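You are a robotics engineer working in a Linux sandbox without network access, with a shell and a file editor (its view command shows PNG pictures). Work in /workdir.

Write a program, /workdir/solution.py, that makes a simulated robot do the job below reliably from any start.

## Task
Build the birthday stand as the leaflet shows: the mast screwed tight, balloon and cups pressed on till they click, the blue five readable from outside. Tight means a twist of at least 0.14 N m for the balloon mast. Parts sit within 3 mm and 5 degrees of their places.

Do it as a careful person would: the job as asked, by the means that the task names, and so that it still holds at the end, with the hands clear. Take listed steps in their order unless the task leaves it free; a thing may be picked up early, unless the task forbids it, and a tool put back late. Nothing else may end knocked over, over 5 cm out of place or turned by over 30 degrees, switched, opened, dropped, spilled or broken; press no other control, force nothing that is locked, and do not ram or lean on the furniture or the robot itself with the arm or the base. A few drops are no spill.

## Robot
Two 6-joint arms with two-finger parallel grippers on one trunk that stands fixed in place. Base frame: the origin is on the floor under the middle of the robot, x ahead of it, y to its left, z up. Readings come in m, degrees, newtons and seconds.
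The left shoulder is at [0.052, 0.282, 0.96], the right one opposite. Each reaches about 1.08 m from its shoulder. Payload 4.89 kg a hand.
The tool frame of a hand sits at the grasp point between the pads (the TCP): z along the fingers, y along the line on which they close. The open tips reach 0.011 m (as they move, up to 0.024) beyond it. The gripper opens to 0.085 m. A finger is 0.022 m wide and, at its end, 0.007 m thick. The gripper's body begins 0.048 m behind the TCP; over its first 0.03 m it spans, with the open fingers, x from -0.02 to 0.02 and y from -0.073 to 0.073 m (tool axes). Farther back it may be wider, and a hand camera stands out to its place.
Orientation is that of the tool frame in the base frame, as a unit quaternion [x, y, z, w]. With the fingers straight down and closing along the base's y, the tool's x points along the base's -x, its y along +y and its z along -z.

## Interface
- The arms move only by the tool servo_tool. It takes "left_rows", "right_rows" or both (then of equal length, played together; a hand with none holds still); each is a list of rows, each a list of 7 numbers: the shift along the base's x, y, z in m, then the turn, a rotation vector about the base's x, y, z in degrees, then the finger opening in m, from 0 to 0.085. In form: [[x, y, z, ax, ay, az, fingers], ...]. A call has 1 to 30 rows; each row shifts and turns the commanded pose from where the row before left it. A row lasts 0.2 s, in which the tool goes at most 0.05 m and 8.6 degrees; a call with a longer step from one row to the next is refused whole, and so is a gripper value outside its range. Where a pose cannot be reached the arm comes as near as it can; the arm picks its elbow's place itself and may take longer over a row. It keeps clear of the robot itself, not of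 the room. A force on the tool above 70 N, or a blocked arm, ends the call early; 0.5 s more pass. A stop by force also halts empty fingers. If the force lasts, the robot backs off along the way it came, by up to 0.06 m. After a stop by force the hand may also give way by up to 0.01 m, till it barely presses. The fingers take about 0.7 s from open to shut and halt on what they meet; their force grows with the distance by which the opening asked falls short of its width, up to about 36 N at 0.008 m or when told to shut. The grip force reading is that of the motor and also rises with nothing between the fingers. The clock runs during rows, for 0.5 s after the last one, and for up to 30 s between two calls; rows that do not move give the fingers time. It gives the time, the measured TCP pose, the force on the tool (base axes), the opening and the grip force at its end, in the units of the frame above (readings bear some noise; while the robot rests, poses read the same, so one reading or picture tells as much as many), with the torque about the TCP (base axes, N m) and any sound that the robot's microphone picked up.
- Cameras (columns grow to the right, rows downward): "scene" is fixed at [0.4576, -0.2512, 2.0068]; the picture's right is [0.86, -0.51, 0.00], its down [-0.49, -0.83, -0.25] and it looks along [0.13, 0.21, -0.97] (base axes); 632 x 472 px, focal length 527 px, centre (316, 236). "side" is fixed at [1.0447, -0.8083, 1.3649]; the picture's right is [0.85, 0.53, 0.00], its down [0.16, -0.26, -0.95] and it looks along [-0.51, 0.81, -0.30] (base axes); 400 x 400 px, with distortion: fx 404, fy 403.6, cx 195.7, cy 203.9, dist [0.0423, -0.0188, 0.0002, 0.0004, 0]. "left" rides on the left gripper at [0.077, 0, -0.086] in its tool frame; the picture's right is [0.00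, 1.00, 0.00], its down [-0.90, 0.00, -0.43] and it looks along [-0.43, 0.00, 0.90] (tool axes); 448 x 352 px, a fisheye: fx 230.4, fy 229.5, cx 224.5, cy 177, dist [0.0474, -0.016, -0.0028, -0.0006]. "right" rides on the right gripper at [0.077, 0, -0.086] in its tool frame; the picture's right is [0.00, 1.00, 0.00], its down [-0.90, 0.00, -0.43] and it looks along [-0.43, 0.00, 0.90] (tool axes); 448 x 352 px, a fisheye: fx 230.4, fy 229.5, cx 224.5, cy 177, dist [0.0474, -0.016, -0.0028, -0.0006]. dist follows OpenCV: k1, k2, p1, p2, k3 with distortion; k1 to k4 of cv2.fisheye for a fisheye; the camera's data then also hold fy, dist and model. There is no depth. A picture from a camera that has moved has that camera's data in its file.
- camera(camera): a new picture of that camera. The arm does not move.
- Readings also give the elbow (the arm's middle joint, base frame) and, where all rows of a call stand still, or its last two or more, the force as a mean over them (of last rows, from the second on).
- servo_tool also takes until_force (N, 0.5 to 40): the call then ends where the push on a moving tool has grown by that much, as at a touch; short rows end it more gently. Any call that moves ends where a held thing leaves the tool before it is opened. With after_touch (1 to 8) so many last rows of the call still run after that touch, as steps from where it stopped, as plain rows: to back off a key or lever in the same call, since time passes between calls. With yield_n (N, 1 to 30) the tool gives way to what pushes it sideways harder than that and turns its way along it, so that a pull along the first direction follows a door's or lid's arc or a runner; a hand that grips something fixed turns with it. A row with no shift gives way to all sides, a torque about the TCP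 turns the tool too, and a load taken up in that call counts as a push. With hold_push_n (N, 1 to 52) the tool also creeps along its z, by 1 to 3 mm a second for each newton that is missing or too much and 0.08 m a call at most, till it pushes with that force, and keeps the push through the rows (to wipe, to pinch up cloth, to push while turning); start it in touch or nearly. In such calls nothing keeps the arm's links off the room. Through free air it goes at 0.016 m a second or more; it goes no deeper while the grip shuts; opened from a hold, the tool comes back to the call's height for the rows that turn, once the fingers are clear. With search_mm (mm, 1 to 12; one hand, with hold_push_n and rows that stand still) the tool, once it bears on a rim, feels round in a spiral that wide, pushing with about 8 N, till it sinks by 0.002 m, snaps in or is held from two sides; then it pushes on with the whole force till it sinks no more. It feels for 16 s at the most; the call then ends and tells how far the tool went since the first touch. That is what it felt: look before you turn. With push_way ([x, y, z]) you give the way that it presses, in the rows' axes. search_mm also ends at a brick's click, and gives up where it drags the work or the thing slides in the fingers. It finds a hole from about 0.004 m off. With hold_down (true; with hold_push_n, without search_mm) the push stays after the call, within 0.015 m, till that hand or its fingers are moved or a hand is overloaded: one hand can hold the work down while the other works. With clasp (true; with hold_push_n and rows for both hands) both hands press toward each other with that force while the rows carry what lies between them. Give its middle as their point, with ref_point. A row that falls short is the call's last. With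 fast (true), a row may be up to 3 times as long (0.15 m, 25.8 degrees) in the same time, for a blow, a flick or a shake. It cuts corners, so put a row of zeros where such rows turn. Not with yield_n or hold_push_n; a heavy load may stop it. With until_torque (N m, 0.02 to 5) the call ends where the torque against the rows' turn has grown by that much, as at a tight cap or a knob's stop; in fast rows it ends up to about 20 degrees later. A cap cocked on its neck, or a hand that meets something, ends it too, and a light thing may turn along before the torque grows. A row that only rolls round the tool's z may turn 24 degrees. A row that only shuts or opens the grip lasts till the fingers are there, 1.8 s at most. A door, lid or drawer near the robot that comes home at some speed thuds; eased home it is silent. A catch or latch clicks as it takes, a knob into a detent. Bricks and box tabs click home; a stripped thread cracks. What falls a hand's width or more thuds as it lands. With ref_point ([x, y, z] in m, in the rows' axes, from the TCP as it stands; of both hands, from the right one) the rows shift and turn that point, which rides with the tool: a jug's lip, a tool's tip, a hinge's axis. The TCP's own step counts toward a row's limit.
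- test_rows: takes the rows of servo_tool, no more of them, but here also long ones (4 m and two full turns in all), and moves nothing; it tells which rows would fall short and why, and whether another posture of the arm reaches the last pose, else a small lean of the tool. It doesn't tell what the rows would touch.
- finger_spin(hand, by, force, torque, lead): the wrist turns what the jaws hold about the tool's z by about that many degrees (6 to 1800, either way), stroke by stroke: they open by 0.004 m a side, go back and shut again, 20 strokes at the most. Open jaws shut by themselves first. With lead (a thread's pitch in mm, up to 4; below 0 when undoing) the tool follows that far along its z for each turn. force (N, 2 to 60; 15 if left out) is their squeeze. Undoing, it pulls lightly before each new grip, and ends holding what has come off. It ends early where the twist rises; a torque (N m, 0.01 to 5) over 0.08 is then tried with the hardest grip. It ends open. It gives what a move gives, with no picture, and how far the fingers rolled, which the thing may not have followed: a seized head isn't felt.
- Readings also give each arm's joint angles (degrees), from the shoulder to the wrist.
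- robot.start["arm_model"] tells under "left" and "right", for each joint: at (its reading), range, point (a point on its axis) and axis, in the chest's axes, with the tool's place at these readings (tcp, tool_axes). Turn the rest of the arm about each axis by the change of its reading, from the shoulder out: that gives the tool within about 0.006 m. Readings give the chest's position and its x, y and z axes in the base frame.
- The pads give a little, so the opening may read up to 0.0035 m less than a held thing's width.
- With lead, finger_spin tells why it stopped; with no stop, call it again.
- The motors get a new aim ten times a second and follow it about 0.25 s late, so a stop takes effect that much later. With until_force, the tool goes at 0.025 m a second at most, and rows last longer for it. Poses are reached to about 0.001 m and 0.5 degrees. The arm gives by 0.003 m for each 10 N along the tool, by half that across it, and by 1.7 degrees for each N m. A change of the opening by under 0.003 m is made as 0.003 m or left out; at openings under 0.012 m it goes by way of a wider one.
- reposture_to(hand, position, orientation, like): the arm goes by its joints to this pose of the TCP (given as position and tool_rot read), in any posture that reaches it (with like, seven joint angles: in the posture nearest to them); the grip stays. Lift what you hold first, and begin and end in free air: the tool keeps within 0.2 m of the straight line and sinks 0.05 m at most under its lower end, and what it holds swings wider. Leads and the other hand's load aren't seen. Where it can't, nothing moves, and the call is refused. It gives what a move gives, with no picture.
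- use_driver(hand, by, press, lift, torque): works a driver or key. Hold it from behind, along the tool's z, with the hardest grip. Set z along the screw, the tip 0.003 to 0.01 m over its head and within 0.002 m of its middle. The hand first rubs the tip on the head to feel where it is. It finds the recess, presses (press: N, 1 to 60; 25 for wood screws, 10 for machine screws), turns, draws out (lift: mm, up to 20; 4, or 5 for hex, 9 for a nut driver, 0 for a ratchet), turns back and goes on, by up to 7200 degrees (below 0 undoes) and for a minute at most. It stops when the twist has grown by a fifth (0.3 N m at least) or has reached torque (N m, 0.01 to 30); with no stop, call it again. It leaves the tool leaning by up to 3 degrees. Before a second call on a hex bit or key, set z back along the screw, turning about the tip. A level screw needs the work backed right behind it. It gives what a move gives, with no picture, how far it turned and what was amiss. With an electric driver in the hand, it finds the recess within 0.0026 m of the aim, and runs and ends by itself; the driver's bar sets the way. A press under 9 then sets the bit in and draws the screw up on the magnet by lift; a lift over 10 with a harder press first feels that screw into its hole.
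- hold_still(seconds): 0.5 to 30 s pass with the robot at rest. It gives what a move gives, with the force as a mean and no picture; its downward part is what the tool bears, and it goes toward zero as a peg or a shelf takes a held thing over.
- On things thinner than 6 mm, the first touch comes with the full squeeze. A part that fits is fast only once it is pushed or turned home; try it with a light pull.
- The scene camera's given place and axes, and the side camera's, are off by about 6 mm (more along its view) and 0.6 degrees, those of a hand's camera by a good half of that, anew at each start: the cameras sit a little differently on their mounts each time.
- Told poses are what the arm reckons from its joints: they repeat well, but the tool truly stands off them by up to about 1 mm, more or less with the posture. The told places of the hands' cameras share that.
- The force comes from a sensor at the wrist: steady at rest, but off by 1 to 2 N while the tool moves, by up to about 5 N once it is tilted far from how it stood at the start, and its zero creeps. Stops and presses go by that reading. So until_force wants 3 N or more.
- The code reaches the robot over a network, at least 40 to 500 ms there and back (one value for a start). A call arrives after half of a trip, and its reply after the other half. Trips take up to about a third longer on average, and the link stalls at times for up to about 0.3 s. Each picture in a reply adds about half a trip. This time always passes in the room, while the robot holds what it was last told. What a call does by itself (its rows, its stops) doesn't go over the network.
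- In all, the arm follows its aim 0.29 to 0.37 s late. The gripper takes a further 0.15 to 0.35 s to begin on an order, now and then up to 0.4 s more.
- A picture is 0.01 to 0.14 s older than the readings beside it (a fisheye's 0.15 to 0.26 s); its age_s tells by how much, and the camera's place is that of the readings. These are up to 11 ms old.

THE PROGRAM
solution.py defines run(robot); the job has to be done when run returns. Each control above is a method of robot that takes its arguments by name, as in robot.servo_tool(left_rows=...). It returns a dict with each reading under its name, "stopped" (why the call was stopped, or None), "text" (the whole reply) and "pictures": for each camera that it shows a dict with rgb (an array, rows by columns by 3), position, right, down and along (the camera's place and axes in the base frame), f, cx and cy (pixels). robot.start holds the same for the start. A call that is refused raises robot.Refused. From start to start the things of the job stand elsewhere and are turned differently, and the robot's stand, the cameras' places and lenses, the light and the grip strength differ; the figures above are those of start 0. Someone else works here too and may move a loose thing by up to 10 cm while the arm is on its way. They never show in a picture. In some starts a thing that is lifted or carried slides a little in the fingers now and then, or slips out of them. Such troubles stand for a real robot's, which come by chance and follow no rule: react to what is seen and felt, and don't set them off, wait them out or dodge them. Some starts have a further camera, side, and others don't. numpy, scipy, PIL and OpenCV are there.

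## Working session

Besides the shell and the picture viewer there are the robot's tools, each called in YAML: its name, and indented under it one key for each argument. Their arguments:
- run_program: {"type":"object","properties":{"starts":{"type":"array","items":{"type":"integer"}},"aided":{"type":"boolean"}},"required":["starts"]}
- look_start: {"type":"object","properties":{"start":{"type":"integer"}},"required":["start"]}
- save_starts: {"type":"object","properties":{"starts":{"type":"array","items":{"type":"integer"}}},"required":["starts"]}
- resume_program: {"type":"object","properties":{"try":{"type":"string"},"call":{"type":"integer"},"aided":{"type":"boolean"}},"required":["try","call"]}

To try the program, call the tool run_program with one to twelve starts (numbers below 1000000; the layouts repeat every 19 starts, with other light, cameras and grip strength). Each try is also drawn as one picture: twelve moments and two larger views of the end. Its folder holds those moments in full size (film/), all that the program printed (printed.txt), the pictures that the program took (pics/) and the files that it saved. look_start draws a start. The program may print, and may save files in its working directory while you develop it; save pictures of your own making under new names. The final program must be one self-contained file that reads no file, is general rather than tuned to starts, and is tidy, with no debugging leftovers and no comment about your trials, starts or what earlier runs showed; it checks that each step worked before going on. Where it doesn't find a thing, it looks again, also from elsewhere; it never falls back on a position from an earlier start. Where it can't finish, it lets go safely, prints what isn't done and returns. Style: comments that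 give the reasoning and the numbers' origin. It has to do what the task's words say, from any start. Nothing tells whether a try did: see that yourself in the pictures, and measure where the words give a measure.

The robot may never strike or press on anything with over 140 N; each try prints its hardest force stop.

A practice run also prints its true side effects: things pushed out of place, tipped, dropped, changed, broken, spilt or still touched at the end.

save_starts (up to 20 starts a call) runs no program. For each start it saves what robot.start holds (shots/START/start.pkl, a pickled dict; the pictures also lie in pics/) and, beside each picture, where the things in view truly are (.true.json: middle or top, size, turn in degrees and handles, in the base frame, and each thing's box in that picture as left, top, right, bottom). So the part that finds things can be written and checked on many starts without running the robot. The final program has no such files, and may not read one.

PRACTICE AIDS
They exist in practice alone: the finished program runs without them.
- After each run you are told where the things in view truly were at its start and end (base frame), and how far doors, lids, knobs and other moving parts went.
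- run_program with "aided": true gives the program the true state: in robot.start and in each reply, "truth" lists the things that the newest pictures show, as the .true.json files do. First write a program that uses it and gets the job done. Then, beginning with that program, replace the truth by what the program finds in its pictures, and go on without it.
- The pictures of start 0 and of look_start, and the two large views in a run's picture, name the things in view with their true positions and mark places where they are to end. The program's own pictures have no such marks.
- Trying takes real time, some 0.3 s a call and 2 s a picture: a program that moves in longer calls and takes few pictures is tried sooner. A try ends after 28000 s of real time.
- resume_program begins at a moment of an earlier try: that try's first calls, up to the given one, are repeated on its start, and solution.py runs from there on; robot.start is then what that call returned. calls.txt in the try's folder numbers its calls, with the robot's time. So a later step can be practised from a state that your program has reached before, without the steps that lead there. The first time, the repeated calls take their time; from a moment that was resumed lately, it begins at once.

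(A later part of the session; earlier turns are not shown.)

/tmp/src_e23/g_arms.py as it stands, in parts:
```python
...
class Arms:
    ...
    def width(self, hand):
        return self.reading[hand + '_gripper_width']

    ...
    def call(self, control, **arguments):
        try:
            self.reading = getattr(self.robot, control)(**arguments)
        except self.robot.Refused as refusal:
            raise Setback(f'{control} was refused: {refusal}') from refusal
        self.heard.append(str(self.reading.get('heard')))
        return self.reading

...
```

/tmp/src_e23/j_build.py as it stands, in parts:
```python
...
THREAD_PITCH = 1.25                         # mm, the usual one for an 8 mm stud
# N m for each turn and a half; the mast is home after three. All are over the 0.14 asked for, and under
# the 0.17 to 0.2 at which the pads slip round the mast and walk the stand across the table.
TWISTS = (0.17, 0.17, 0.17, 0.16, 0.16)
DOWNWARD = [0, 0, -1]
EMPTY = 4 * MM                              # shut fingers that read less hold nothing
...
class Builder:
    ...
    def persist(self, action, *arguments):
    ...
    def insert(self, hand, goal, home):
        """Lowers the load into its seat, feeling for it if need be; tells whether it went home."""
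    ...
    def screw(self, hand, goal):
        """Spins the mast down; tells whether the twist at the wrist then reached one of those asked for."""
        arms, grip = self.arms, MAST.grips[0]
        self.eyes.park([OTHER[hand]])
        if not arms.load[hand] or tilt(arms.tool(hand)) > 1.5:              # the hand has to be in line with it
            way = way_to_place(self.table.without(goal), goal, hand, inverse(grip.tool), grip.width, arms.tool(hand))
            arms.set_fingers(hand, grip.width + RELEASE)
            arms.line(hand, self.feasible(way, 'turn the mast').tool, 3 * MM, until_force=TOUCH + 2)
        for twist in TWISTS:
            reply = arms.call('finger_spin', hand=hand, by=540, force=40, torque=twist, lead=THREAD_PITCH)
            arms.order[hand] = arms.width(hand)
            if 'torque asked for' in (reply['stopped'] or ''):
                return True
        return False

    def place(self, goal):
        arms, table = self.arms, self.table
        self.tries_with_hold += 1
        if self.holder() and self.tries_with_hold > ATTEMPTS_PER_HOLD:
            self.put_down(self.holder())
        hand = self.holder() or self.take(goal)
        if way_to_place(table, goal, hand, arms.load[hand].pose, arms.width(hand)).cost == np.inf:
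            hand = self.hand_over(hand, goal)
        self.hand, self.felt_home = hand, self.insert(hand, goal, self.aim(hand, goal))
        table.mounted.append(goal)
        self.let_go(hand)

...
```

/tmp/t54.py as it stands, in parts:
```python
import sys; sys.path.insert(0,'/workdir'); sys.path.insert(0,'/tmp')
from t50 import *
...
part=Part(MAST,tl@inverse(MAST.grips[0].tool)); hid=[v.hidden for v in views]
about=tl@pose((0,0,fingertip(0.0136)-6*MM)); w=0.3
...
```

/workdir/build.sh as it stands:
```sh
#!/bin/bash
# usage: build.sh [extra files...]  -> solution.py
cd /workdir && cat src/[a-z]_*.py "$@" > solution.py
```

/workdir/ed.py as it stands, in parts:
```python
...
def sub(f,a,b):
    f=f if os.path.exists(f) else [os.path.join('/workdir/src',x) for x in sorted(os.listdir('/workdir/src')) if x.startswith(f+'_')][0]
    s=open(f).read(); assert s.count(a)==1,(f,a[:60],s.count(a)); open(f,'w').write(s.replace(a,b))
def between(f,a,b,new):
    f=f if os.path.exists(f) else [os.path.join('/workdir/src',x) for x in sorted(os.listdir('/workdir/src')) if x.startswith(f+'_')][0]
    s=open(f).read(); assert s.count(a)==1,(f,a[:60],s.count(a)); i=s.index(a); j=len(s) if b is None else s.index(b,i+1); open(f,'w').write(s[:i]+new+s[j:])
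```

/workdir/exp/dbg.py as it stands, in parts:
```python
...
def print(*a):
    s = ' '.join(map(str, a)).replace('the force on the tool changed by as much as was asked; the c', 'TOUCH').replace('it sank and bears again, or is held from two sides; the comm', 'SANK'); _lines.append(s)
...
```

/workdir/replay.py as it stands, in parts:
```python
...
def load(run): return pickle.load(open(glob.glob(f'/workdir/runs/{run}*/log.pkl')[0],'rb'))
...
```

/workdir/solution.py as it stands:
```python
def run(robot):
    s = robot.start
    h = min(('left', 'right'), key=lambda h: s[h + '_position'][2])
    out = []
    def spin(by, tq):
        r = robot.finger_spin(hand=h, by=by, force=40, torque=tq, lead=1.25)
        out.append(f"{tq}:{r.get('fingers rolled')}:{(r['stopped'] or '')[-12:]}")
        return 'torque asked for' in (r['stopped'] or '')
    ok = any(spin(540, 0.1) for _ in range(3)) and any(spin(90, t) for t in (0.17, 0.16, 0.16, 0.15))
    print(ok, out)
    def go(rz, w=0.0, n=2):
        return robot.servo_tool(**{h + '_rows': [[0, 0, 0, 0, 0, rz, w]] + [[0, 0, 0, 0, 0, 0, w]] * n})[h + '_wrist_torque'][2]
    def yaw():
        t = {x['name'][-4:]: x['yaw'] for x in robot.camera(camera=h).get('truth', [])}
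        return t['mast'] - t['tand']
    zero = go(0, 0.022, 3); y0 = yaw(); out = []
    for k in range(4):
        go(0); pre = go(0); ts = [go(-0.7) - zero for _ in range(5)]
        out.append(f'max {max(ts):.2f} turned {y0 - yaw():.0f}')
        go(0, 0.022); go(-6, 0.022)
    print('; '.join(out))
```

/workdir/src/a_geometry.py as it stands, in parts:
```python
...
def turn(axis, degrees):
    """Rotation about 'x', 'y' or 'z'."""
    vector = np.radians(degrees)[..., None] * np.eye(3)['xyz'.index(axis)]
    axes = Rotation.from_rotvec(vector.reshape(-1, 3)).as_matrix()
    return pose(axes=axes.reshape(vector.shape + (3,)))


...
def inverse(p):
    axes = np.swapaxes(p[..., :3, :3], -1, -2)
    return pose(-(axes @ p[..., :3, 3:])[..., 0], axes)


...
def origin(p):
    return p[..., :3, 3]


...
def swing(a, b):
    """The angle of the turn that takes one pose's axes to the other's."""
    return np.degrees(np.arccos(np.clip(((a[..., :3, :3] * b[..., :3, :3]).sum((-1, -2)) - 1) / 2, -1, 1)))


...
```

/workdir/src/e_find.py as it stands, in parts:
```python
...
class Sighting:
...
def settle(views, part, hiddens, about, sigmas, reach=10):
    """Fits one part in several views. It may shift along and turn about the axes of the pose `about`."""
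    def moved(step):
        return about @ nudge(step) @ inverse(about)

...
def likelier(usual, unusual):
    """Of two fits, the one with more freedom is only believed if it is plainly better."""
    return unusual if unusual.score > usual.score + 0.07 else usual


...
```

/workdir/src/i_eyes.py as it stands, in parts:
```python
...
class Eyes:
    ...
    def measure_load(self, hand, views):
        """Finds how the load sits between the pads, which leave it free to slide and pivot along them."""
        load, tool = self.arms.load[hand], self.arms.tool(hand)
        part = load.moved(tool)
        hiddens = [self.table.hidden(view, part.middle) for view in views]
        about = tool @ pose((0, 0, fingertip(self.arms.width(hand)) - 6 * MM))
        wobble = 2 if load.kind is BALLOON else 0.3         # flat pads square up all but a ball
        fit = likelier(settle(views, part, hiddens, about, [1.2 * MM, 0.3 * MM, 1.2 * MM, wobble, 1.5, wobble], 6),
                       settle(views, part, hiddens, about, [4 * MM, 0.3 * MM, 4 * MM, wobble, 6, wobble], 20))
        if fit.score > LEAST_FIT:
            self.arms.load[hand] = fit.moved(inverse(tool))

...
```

resume_program:
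  try: "040_start107"
  call: 119
  aided: true

```text
start 107: the program ran to its end; ended at 503 s after 48 calls; force stops 0; side effects: none; picture: runs/053_start107/film.png
truly, at the start (base frame, m): birthday stand middle [0.674, 0.023, 0.989], turned -43.0 degrees; birthday candle middle [0.426, 0.091, 1.021], turned -45.0 degrees; birthday candle middle [0.466, 0.131, 1.021], turned -45.0 degrees; birthday candle middle [0.506, 0.17, 1.021], turned -45.0 degrees; birthday candle middle [0.545, 0.21, 1.021], turned -45.0 degrees; birthday candle middle [0.585, 0.25, 1.021], turned -45.0 degrees; wooden five middle [0.59, -0.1, 1.004], turned -59.0 degrees; wooden heart middle [0.844, -0.171, 1.003], turned -26.0 degrees; wooden star middle [0.865, -0.126, 1.004], turned -26.0 degrees; candle cup middle [0.512, 0.24, 0.985], turned 130.0 degrees; candle cup middle [0.339, 0.087, 0.985], turned 109.0 degrees; candle cup middle [0.405, 0.142, 0.985], turned -148.0 degrees; candle cup middle [0.462, 0.215, 0.985], turned 55.0 degrees; candle cup middle [0.524, -0.06, 0.985], turned -128.0 degrees; balloon mast middle [0.87, 0.031, 0.982], turned 111.0 degrees; wooden balloon middle [0.889, -0.037, 0.989], turned 40.0 degrees
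truly, at the end (base frame, m): birthday stand middle [0.679, 0.027, 0.989], turned -43.0 degrees; birthday candle middle [0.426, 0.091, 1.021], turned -45.0 degrees; birthday candle middle [0.466, 0.131, 1.021], turned -45.0 degrees; birthday candle middle [0.506, 0.17, 1.021], turned -45.0 degrees; birthday candle middle [0.545, 0.21, 1.021], turned -45.0 degrees; birthday candle middle [0.585, 0.25, 1.021], turned -45.0 degrees; wooden five middle [0.59, -0.1, 1.004], turned -59.0 degrees; wooden heart middle [0.844, -0.171, 1.003], turned -26.0 degrees; wooden star middle [0.865, -0.126, 1.004], turned -26.0 degrees; candle cup middle [0.512, 0.24, 0.985], turned 130.0 degrees; candle cup middle [0.339, 0.087, 0.985], turned 109.0 degrees; candle cup middle [0.405, 0.142, 0.985], turned -148.0 degrees; candle cup middle [0.462, 0.215, 0.985], turned 55.0 degrees; candle cup middle [0.524, -0.06, 0.985], turned -128.0 degrees; balloon mast middle [0.679, 0.027, 1.052], turned -3.0 degrees; wooden balloon middle [0.889, -0.037, 0.989], turned 40.0 degrees
True ['0.1:540.0:', '0.1:490.0:ue asked for', '0.17:90.0:', '0.16:90.0:', '0.16:90.0:', '0.15:8.0:ue asked for']
max 0.17 turned 0; max 0.12 turned 0; max 0.08 turned 0; max 0.18 turned 0
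```

```bash
cd /workdir && cat > /tmp/e24.py <<'EOF'
import sys; sys.path.insert(0,'/workdir')
from ed import *
sub('j',"""# N m for each turn and a half; the mast is home after three. All are over the 0.14 asked for, and under
# the 0.17 to 0.2 at which the pads slip round the mast and walk the stand across the table.
TWISTS = (0.17, 0.17, 0.17, 0.16, 0.16)
""","""SNUG = 0.1                                  # N m; twice what the mast's facets give while it still runs free
# N m for the last quarter turns: as near as the grip allows to the 0.17 to 0.2 at which the pads slip
# round the mast, and never under the 0.14 that the task asks for.
TWISTS = (0.17, 0.16, 0.15, 0.15, 0.14)
""")
between('j',"""        for twist in TWISTS:
""","""    def place(""","""
        def spin(by, twist):
            reply = arms.call('finger_spin', hand=hand, by=by, force=40, torque=twist, lead=THREAD_PITCH)
            arms.order[hand] = arms.width(hand)
            return 'torque asked for' in (reply['stopped'] or '')

        # It is down after three turns. From there the spins are short, as slipping pads walk the stand about.
        return any(spin(540, SNUG) for _ in range(3)) and any(spin(90, twist) for twist in TWISTS)

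""")
between('i',"""        fit = likelier(settle(views, part, hiddens, about, [1.2""","""        if fit.score > LEAST_FIT:
            self.arms.load""","""
        def fitted(guess, shift=4 * MM, pivot=6, reach=20):
            return settle(views, guess, hiddens, about, [shift, 0.3 * MM, shift, wobble, pivot, wobble], reach)

        fit = likelier(fitted(part, 1.2 * MM, 1.5, 6), fitted(part))
        swung = max((fitted(part.moved(about @ turn('y', a) @ inverse(about))) for a in (-48, -32, -16, 16, 32, 48)),
                    key=lambda guess: guess.score)
        if swung.score > fit.score + (0.15 if load.kind.round else 0.25):   # a half hidden figure fits in many ways
            fit = fitted(swung)
""")
EOF
python3 /tmp/e24.py && sed -n '/def measure_load/,/def sight_seat/p' src/i_eyes.py && sed -n '/def screw/,/def place/p' src/j_build.py && cat >> /tmp/t54.py <<'EOF'
c=settle(views,best,hid,about,[4*MM,0.3*MM,4*MM,w,6,w],20); print('again',c.score,swing(c.pose,part.pose),c.middle,'true 0.636,-0.067 after descent'); print(origin(tl))
EOF
python3 /tmp/t54.py | tail -2; cat mkresume.py; cat exp/resume.py | head -40 | cut -c1-200
```

```text
    def measure_load(self, hand, views):
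        """Finds how the load sits between the pads, which leave it free to slide and pivot along them."""
        load, tool = self.arms.load[hand], self.arms.tool(hand)
        part = load.moved(tool)
        hiddens = [self.table.hidden(view, part.middle) for view in views]
        about = tool @ pose((0, 0, fingertip(self.arms.width(hand)) - 6 * MM))
        wobble = 2 if load.kind is BALLOON else 0.3         # flat pads square up all but a ball

        def fitted(guess, shift=4 * MM, pivot=6, reach=20):
            return settle(views, guess, hiddens, about, [shift, 0.3 * MM, shift, wobble, pivot, wobble], reach)

        fit = likelier(fitted(part, 1.2 * MM, 1.5, 6), fitted(part))
        swung = max((fitted(part.moved(about @ turn('y', a) @ inverse(about))) for a in (-48, -32, -16, 16, 32, 48)),
                    key=lambda guess: guess.score)
        if swung.score > fit.score + (0.15 if load.kind.round else 0.25):   # a half hidden figure fits in many ways
            fit = fitted(swung)
        if fit.score > LEAST_FIT:
            self.arms.load[hand] = fit.moved(inverse(tool))

    def sight_seat(self, hand, goal):
    def screw(self, hand, goal):
        """Spins the mast down; tells whether the twist at the wrist then reached one of those asked for."""
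        arms, grip = self.arms, MAST.grips[0]
        self.eyes.park([OTHER[hand]])
        if not arms.load[hand] or tilt(arms.tool(hand)) > 1.5:              # the hand has to be in line with it
            way = way_to_place(self.table.without(goal), goal, hand, inverse(grip.tool), grip.width, arms.tool(hand))
            arms.set_fingers(hand, grip.width + RELEASE)
            arms.line(hand, self.feasible(way, 'turn the mast').tool, 3 * MM, until_force=TOUCH + 2)

        def spin(by, twist):
            reply = arms.call('finger_spin', hand=hand, by=by, force=40, torque=twist, lead=THREAD_PITCH)
            arms.order[hand] = arms.width(hand)
            return 'torque asked for' in (reply['stopped'] or '')

        # It is down after three turns. From there the spins are short, as slipping pads walk the stand about.
        return any(spin(540, SNUG) for _ in range(3)) and any(spin(90, twist) for twist in TWISTS)

    def place(self, goal):
again 0.4050746732317357 45.80254952254003 [ 0.647 -0.077  1.104] true 0.636,-0.067 after descent
[ 0.641 -0.053  1.14 ]
"""mkresume.py RUN:call[:steps] ... -> exp/resume.py, which restores the record as at the first 'mount' at or after that call"""
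import sys,pickle,base64,zlib,glob,cv2,numpy as np
S={}
for spec in sys.argv[1:]:
    run,n,*steps=spec.split(':'); L=pickle.load(open(glob.glob(f'runs/{run}*/log.pkl')[0],'rb'))
    r=next(r for r in L if r['what']=='mount' and r['n']>=int(n)); first=next(x for x in L if x['what']=='look')
    pic=dict(first['pic']); pic['rgb']=cv2.imencode('.jpg',pic['rgb'],[cv2.IMWRITE_JPEG_QUALITY,97])[1].tobytes()
    S[run,r['n']]=dict(state=r['state'],pic=pic,goal=r['args'][0][1],steps=int(steps[0]) if steps else 1)
    print(run,'call',r['n'],r['args'][0][1][0],'t',r['state']['reading']['t'])
open('exp/resume.py','w').write(f'''
import zlib as _z, base64 as _b64
_S = _pk.loads(_z.decompress(_b64.b64decode({base64.b64encode(zlib.compress(pickle.dumps(S)))!r})))
_KINDS['leaflet'] = LEAFLET
def _U(p): return None if p is None else Part(_KINDS[p[0]], p[1].copy(), *p[2:])
def _build(b):
    b.arms.rest('left'); t0 = b.arms.reading['t']
    key = min(_S, key=lambda k: abs(_S[k]['state']['reading']['t'] - t0) + 1e3 * length(np.array(_S[k]['state']['reading']['right_position']) - b.arms.reading['right_position']))
    s = _S[key]; st, t = s['state'], b.table; print('resumed', key, t0)
    t.level, t.stand, t.leaflet, t.emptied = st['level'], st['stand'], _U(st['leaflet']), st['emptied']
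    t.racks = {{RACKS[i]: Part(RACKS[i], p) for i, p in st['racks'].items()}}; t.loose = [_U(p) for p in st['loose']]
    steps = b.undone; same = lambda g, p: g.kind.name == p[0] and np.allclose(g.pose, p[1])
    t.mounted = [g for g in steps if any(same(g, p) for p in st['mounted'])]
    b.arms.load = {{h: _U(p) for h, p in st['load'].items()}}; b.eyes.trim = dict(st['trim'])
    for h in HANDS:
        if b.arms.load[h]: b.arms.order[h] = 0.0
    b.eyes.at_first = View(dict(s['pic'], rgb=cv2.imdecode(np.frombuffer(s['pic']['rgb'], np.uint8), 1)))
    b.undone = [g for g in steps if g not in t.mounted]
    k = next(i for i, g in enumerate(b.undone) if same(g, s['goal']))
    for g in b.undone[k:k + s['steps']]:
        b.persist(b.mount, g); b.undone.remove(g)
Builder.build = _build
_rest = Arms.rest
def _first_rest(a, hand, rows=2, **o):
    Arms.rest = _rest; a.call('hold_still', seconds=0.5)
Arms.rest = _first_rest
ATTEMPTS = 12
''')

import zlib as _z, base64 as _b64
_S = _pk.loads(_z.decompress(_b64.b64decode(b'eJzEuAVUnM2yNjoEDyS4e7AEd4chIUEDBCcQnMHd3YIzuBMkBAse3BncJbi7+5Agg19i3/n32ed8e+9771p/s9ZLv9VPddVT1V3d7/ggxNcRAn42z7inYDQ2TnYdewc9Owde9jjZSbjAuB9SxHuJA+hX1w
_KINDS['leaflet'] = LEAFLET
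def _U(p): return None if p is None else Part(_KINDS[p[0]], p[1].copy(), *p[2:])
def _build(b):
    b.arms.rest('left'); t0 = b.arms.reading['t']
    key = min(_S, key=lambda k: abs(_S[k]['state']['reading']['t'] - t0) + 1e3 * length(np.array(_S[k]['state']['reading']['right_position']) - b.arms.reading['right_position']))
    s = _S[key]; st, t = s['state'], b.table; print('resumed', key, t0)
    t.level, t.stand, t.leaflet, t.emptied = st['level'], st['stand'], _U(st['leaflet']), st['emptied']
    t.racks = {RACKS[i]: Part(RACKS[i], p) for i, p in st['racks'].items()}; t.loose = [_U(p) for p in st['loose']]
    steps = b.undone; same = lambda g, p: g.kind.name == p[0] and np.allclose(g.pose, p[1])
    t.mounted = [g for g in steps if any(same(g, p) for p in st['mounted'])]
    b.arms.load = {h: _U(p) for h, p in st['load'].items()}; b.eyes.trim = dict(st['trim'])
    for h in HANDS:
        if b.arms.load[h]: b.arms.order[h] = 0.0
    b.eyes.at_first = View(dict(s['pic'], rgb=cv2.imdecode(np.frombuffer(s['pic']['rgb'], np.uint8), 1)))
    b.undone = [g for g in steps if g not in t.mounted]
    k = next(i for i, g in enumerate(b.undone) if same(g, s['goal']))
    for g in b.undone[k:k + s['steps']]:
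        b.persist(b.mount, g); b.undone.remove(g)
Builder.build = _build
_rest = Arms.rest
def _first_rest(a, hand, rows=2, **o):
    Arms.rest = _rest; a.call('hold_still', seconds=0.5)
Arms.rest = _first_rest
ATTEMPTS = 12
```

```bash
cd /workdir && cat > exp/two.py <<'EOF'

def _build2(b):
    b.persist(b.get_bearings)
    for _ in range(2):
        b.persist(b.mount, b.undone[0]); del b.undone[0]
Builder.build = _build2
EOF
./build.sh exp/dbg.py exp/two.py; python3 fake.py 1 2>&1 | tail -3; rm -f log.pkl dbg.txt
```

```text
0 retries; Not done: cup, cup, cup, cup, cup, star, heart, five, candle, candle, candle, candle, candle. ; real 35
```

run_program:
  starts: [104,107]
  aided: true

```text
start 104: the program ran to its end; ended at 389 s after 161 calls; force stops 0; side effects: none; picture: runs/054_start104/film.png
truly, at the start (base frame, m): birthday stand middle [0.636, -0.038, 0.989], turned -47.0 degrees; birthday candle middle [0.413, 0.046, 1.021], turned -42.0 degrees; birthday candle middle [0.45, 0.088, 1.021], turned -42.0 degrees; birthday candle middle [0.488, 0.13, 1.021], turned -42.0 degrees; birthday candle middle [0.525, 0.172, 1.021], turned -42.0 degrees; birthday candle middle [0.562, 0.214, 1.021], turned -42.0 degrees; wooden five middle [0.898, -0.202, 1.004], turned 82.0 degrees; wooden heart middle [0.778, -0.17, 1.003], turned -46.0 degrees; wooden star middle [0.814, -0.135, 1.004], turned -46.0 degrees; candle cup middle [0.378, 0.122, 0.985], turned 36.0 degrees; candle cup middle [0.459, 0.195, 0.985], turned -11.0 degrees; candle cup middle [0.467, -0.09, 0.985], turned -161.0 degrees; candle cup middle [0.356, 0.01, 0.985], turned 71.0 degrees; candle cup middle [0.628, 0.256, 0.985], turned -179.0 degrees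; balloon mast middle [0.787, -0.268, 0.982], turned 162.0 degrees; wooden balloon middle [0.886, -0.099, 0.989], turned 157.0 degrees
truly, at the end (base frame, m): birthday stand middle [0.637, -0.038, 0.989], turned -48.0 degrees; birthday candle middle [0.413, 0.046, 1.021], turned -42.0 degrees; birthday candle middle [0.45, 0.088, 1.021], turned -42.0 degrees; birthday candle middle [0.488, 0.13, 1.021], turned -42.0 degrees; birthday candle middle [0.525, 0.172, 1.021], turned -42.0 degrees; birthday candle middle [0.562, 0.214, 1.021], turned -42.0 degrees; wooden five middle [0.898, -0.202, 1.004], turned 82.0 degrees; wooden heart middle [0.778, -0.17, 1.003], turned -46.0 degrees; wooden star middle [0.814, -0.135, 1.004], turned -46.0 degrees; candle cup middle [0.378, 0.122, 0.985], turned 36.0 degrees; candle cup middle [0.459, 0.195, 0.985], turned -11.0 degrees; candle cup middle [0.467, -0.09, 0.985], turned -161.0 degrees; candle cup middle [0.356, 0.01, 0.985], turned 71.0 degrees; candle cup middle [0.628, 0.256, 0.985], turned -179.0 degrees; balloon mast middle [0.637, -0.038, 1.052], turned -9.0 degrees; wooden balloon middle [0.637, -0.038, 1.123], turned -136.0 degrees
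0 retries; Not done: cup, cup, cup, cup, cup, star, heart, five, candle, candle, candle, candle, candle. ; real 246

start 107: the program ran to its end; ended at 440 s after 164 calls; force stops 0; side effects: none; picture: runs/054_start107/film.png
truly, at the start (base frame, m): birthday stand middle [0.674, 0.023, 0.989], turned -43.0 degrees; birthday candle middle [0.426, 0.091, 1.021], turned -45.0 degrees; birthday candle middle [0.466, 0.131, 1.021], turned -45.0 degrees; birthday candle middle [0.506, 0.17, 1.021], turned -45.0 degrees; birthday candle middle [0.545, 0.21, 1.021], turned -45.0 degrees; birthday candle middle [0.585, 0.25, 1.021], turned -45.0 degrees; wooden five middle [0.59, -0.1, 1.004], turned -59.0 degrees; wooden heart middle [0.844, -0.171, 1.003], turned -26.0 degrees; wooden star middle [0.865, -0.126, 1.004], turned -26.0 degrees; candle cup middle [0.512, 0.24, 0.985], turned 130.0 degrees; candle cup middle [0.339, 0.087, 0.985], turned 109.0 degrees; candle cup middle [0.405, 0.142, 0.985], turned -148.0 degrees; candle cup middle [0.462, 0.215, 0.985], turned 55.0 degrees; candle cup middle [0.524, -0.06, 0.985], turned -128.0 degrees; balloon mast middle [0.87, 0.031, 0.982], turned 111.0 degrees; wooden balloon middle [0.889, -0.037, 0.989], turned 40.0 degrees
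truly, at the end (base frame, m): birthday stand middle [0.673, 0.024, 0.989], turned -43.0 degrees; birthday candle middle [0.426, 0.091, 1.021], turned -45.0 degrees; birthday candle middle [0.466, 0.131, 1.021], turned -45.0 degrees; birthday candle middle [0.506, 0.17, 1.021], turned -45.0 degrees; birthday candle middle [0.545, 0.21, 1.021], turned -45.0 degrees; birthday candle middle [0.585, 0.25, 1.021], turned -45.0 degrees; wooden five middle [0.59, -0.1, 1.004], turned -59.0 degrees; wooden heart middle [0.844, -0.171, 1.003], turned -26.0 degrees; wooden star middle [0.865, -0.126, 1.004], turned -26.0 degrees; candle cup middle [0.512, 0.24, 0.985], turned 130.0 degrees; candle cup middle [0.339, 0.087, 0.985], turned 109.0 degrees; candle cup middle [0.405, 0.142, 0.985], turned -148.0 degrees; candle cup middle [0.462, 0.215, 0.985], turned 55.0 degrees; candle cup middle [0.524, -0.06, 0.985], turned -128.0 degrees; balloon mast middle [0.673, 0.024, 1.052], turned -108.0 degrees; wooden balloon middle [0.673, 0.024, 1.123], turned -26.0 degrees
0 retries; Not done: cup, cup, cup, cup, cup, star, heart, five, candle, candle, candle, candle, candle. ; real 278
```

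```bash
cd /workdir && cut -c1-200 runs/054_start104/dbg.txt | head -40; grep "'by'" runs/054_start107/dbg.txt | cut -c1-220
```

```text
#4 t6 survey mas84 bal78 cup90 cup87 cup87 cup87 cup83 sta71 hea76 fiv62 can66 can66 can59 can59 can59 2 stand [3.2 4.6] 0.1
calibrated 0.9701861716367821 stand [ 0.4 -0.2] -0.5 {'scene': array([ 3.4,  1.3, -0.3]), 'left': array([-1.1, -0.2,  3.3]), 'right': array([0.4, 0.2, 2.7])}
#40 t67 survey mas83 bal83 cup90 cup89 cup89 cup84 cup81 sta69 hea77 fiv62 can63 can59 can59 can58 can55 2 stand [ 0.4 -0.2] -0.5
 #45 confirm mast 0.60 err [-0.1 -0.2  0.6] tilt 97.0/97 yaw 53/162.0
 #52 locate 0.80 err [-0.3  0.2  0.9] tilt 97.0/97 yaw 53/162.0
   #55 t98 r {'until_force': 6} p[ 0.7957 -0.2543  1.0034] F[-0.1, 0.0, -0.1] w0.0336   
 #65 in right moved [ 2.5 -0.2  0.6] 1.0 err [-0.7  0.4 -0.8] tilt 52.9/52 yaw 50/-109.0
   #68 t126 l {'until_force': 6} p[0.7182 0.021  1.0697] F[-0.1, 0.7, 1.3] w0.0297   
 #81 in left moved [-1.3  0.  -0.2] 0.3 err [ 1.3 -0.1  0. ] tilt 0.4/1 yaw -168/-16.0
 #83 aimed tilt 0 stand [ 1.5 -0.2] -0.4
   #86 t166 l {'until_force': 4} p[ 0.6354 -0.0396  1.1002] F[-0.9, 0.5, -2.4] w0.014  TOUCH 
   #89 t209 l {'hand': 'left', 'by': 540, 'force': 40, 'torque': 0.1, 'lead': 1.25} p[ 0.6374 -0.0391  1.0987] F[-0.4, 0.0, -0.4] w0.0212   540.0
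   #90 t260 l {'hand': 'left', 'by': 540, 'force': 40, 'torque': 0.1, 'lead': 1.25} p[ 0.6371 -0.0388  1.0976] F[-0.1, -0.3, 0.1] w0.0212  the twist at the wrist rose to the torque asked for 484.0
   #91 t273 l {'hand': 'left', 'by': 90, 'force': 40, 'torque': 0.17, 'lead': 1.25} p[ 0.6371 -0.0387  1.0977] F[-0.2, -0.5, 0.0] w0.0212  the twist at the wrist rose to the torque asked for 1.0
 #98 seen_home True err [ 1.3 -0.   0.2] tilt 0.0/0 yaw -48/-9.0 stand [ 1.3 -0. ] 0.2
MOUNTED mast felt True
#104 t293 survey bal77 cup90 cup89 cup88 cup84 cup81 sta71 hea81 fiv63 can67 can63 can62 can61 can59 2 stand [ 1.3 -0. ] 0.2
 #109 confirm balloon 0.84 err [-2.1  1.3  1.8] tilt 79.0/79 yaw 65/157.0
 #116 locate 0.68 err [-1.2  1.4  0.9] tilt 79.0/79 yaw 67/157.0
   #119 t322 r {'until_force': 6} p[ 0.8844 -0.0917  1.0033] F[0.5, -0.3, 0.7] w0.0607   
 #132 in right moved [ 0.6 -0.2  1.8] 1.2 err [ 0.4 -0.6  2.6] tilt 1.3/0 yaw 118/-136.0
 #143 in right moved [-0.5  0.1  0.2] 0.6 err [ 0.4 -0.6  2.7] tilt 0.8/1 yaw 117/-137.0
 #143 aimed tilt 77 stand [ 1.8 -0.7] 0.3
   #146 t362 r {'until_force': 4} p[ 0.6451 -0.0507  1.1426] F[0.6, 0.9, -0.9] w0.04  TOUCH 
   #147 t364 r {'hold_push_n': 8} p[ 0.6446 -0.0509  1.142 ] F[-1.1, 0.1, 8.5] w0.04   
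   #149 t369 r {'hold_push_n': 8, 'search_mm': 3.5} p[ 0.6436 -0.051   1.1313] F[0.4, 2.4, 0.2] w0.04 snap SANK 
 #156 seen_home True err [-0.7  1.8  0.2] tilt 0.0/0 yaw -48/-136.0 stand [-0.7  1.8] 0.1
MOUNTED balloon felt True
Not done: cup, cup, cup, cup, cup, star, heart, five, candle, candle, candle, candle, candle.
   #90 t219 r {'hand': 'right', 'by': 540, 'force': 40, 'torque': 0.1, 'lead': 1.25} p[0.6731 0.0243 1.0928] F[-0.8, -0.1, -0.4] w0.0215   540.0
   #91 t261 r {'hand': 'right', 'by': 540, 'force': 40, 'torque': 0.1, 'lead': 1.25} p[0.6728 0.0244 1.0915] F[-0.1, 0.2, 0.1] w0.0215   540.0
   #92 t283 r {'hand': 'right', 'by': 540, 'force': 40, 'torque': 0.1, 'lead': 1.25} p[0.6729 0.0244 1.0918] F[-0.6, 0.5, -0.3] w0.0215  the twist at the wrist rose to the torque asked for 1.0
   #93 t296 r {'hand': 'right', 'by': 90, 'force': 40, 'torque': 0.17, 'lead': 1.25} p[0.673  0.0244 1.0919] F[-0.4, 0.5, -0.4] w0.0215  the twist at the wrist rose to the torque asked for 1.0
```

```bash
cd /workdir && ./build.sh && wc -l solution.py && awk 'length>120' solution.py | head && python3 /tmp/unused.py; grep -n -i -E "debug|dbg|truth|open\(|imwrite|np\.save|pickle" solution.py | head -20; python3 -c "import ast;ast.parse(open('solution.py').read());print('ok')"
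```

```text
2381 solution.py
unused: [('run', 2373)]
ok
```

```bash
cd /workdir && cat build.sh && ls && ls runs | tail -5
```

```text
#!/bin/bash
# usage: build.sh [extra files...]  -> solution.py
cd /workdir && cat src/[a-z]_*.py "$@" > solution.py
build.sh
data.py
dropset.py
dv.py
ed.py
exp
fake.py
last.sh
lib.py
mkresume.py
mont.py
pics
replay.py
runs
shots
show.sh
show2.sh
solution.py
src
start0
v
051_start104
052_start103
053_start107
054_start104
054_start107
```

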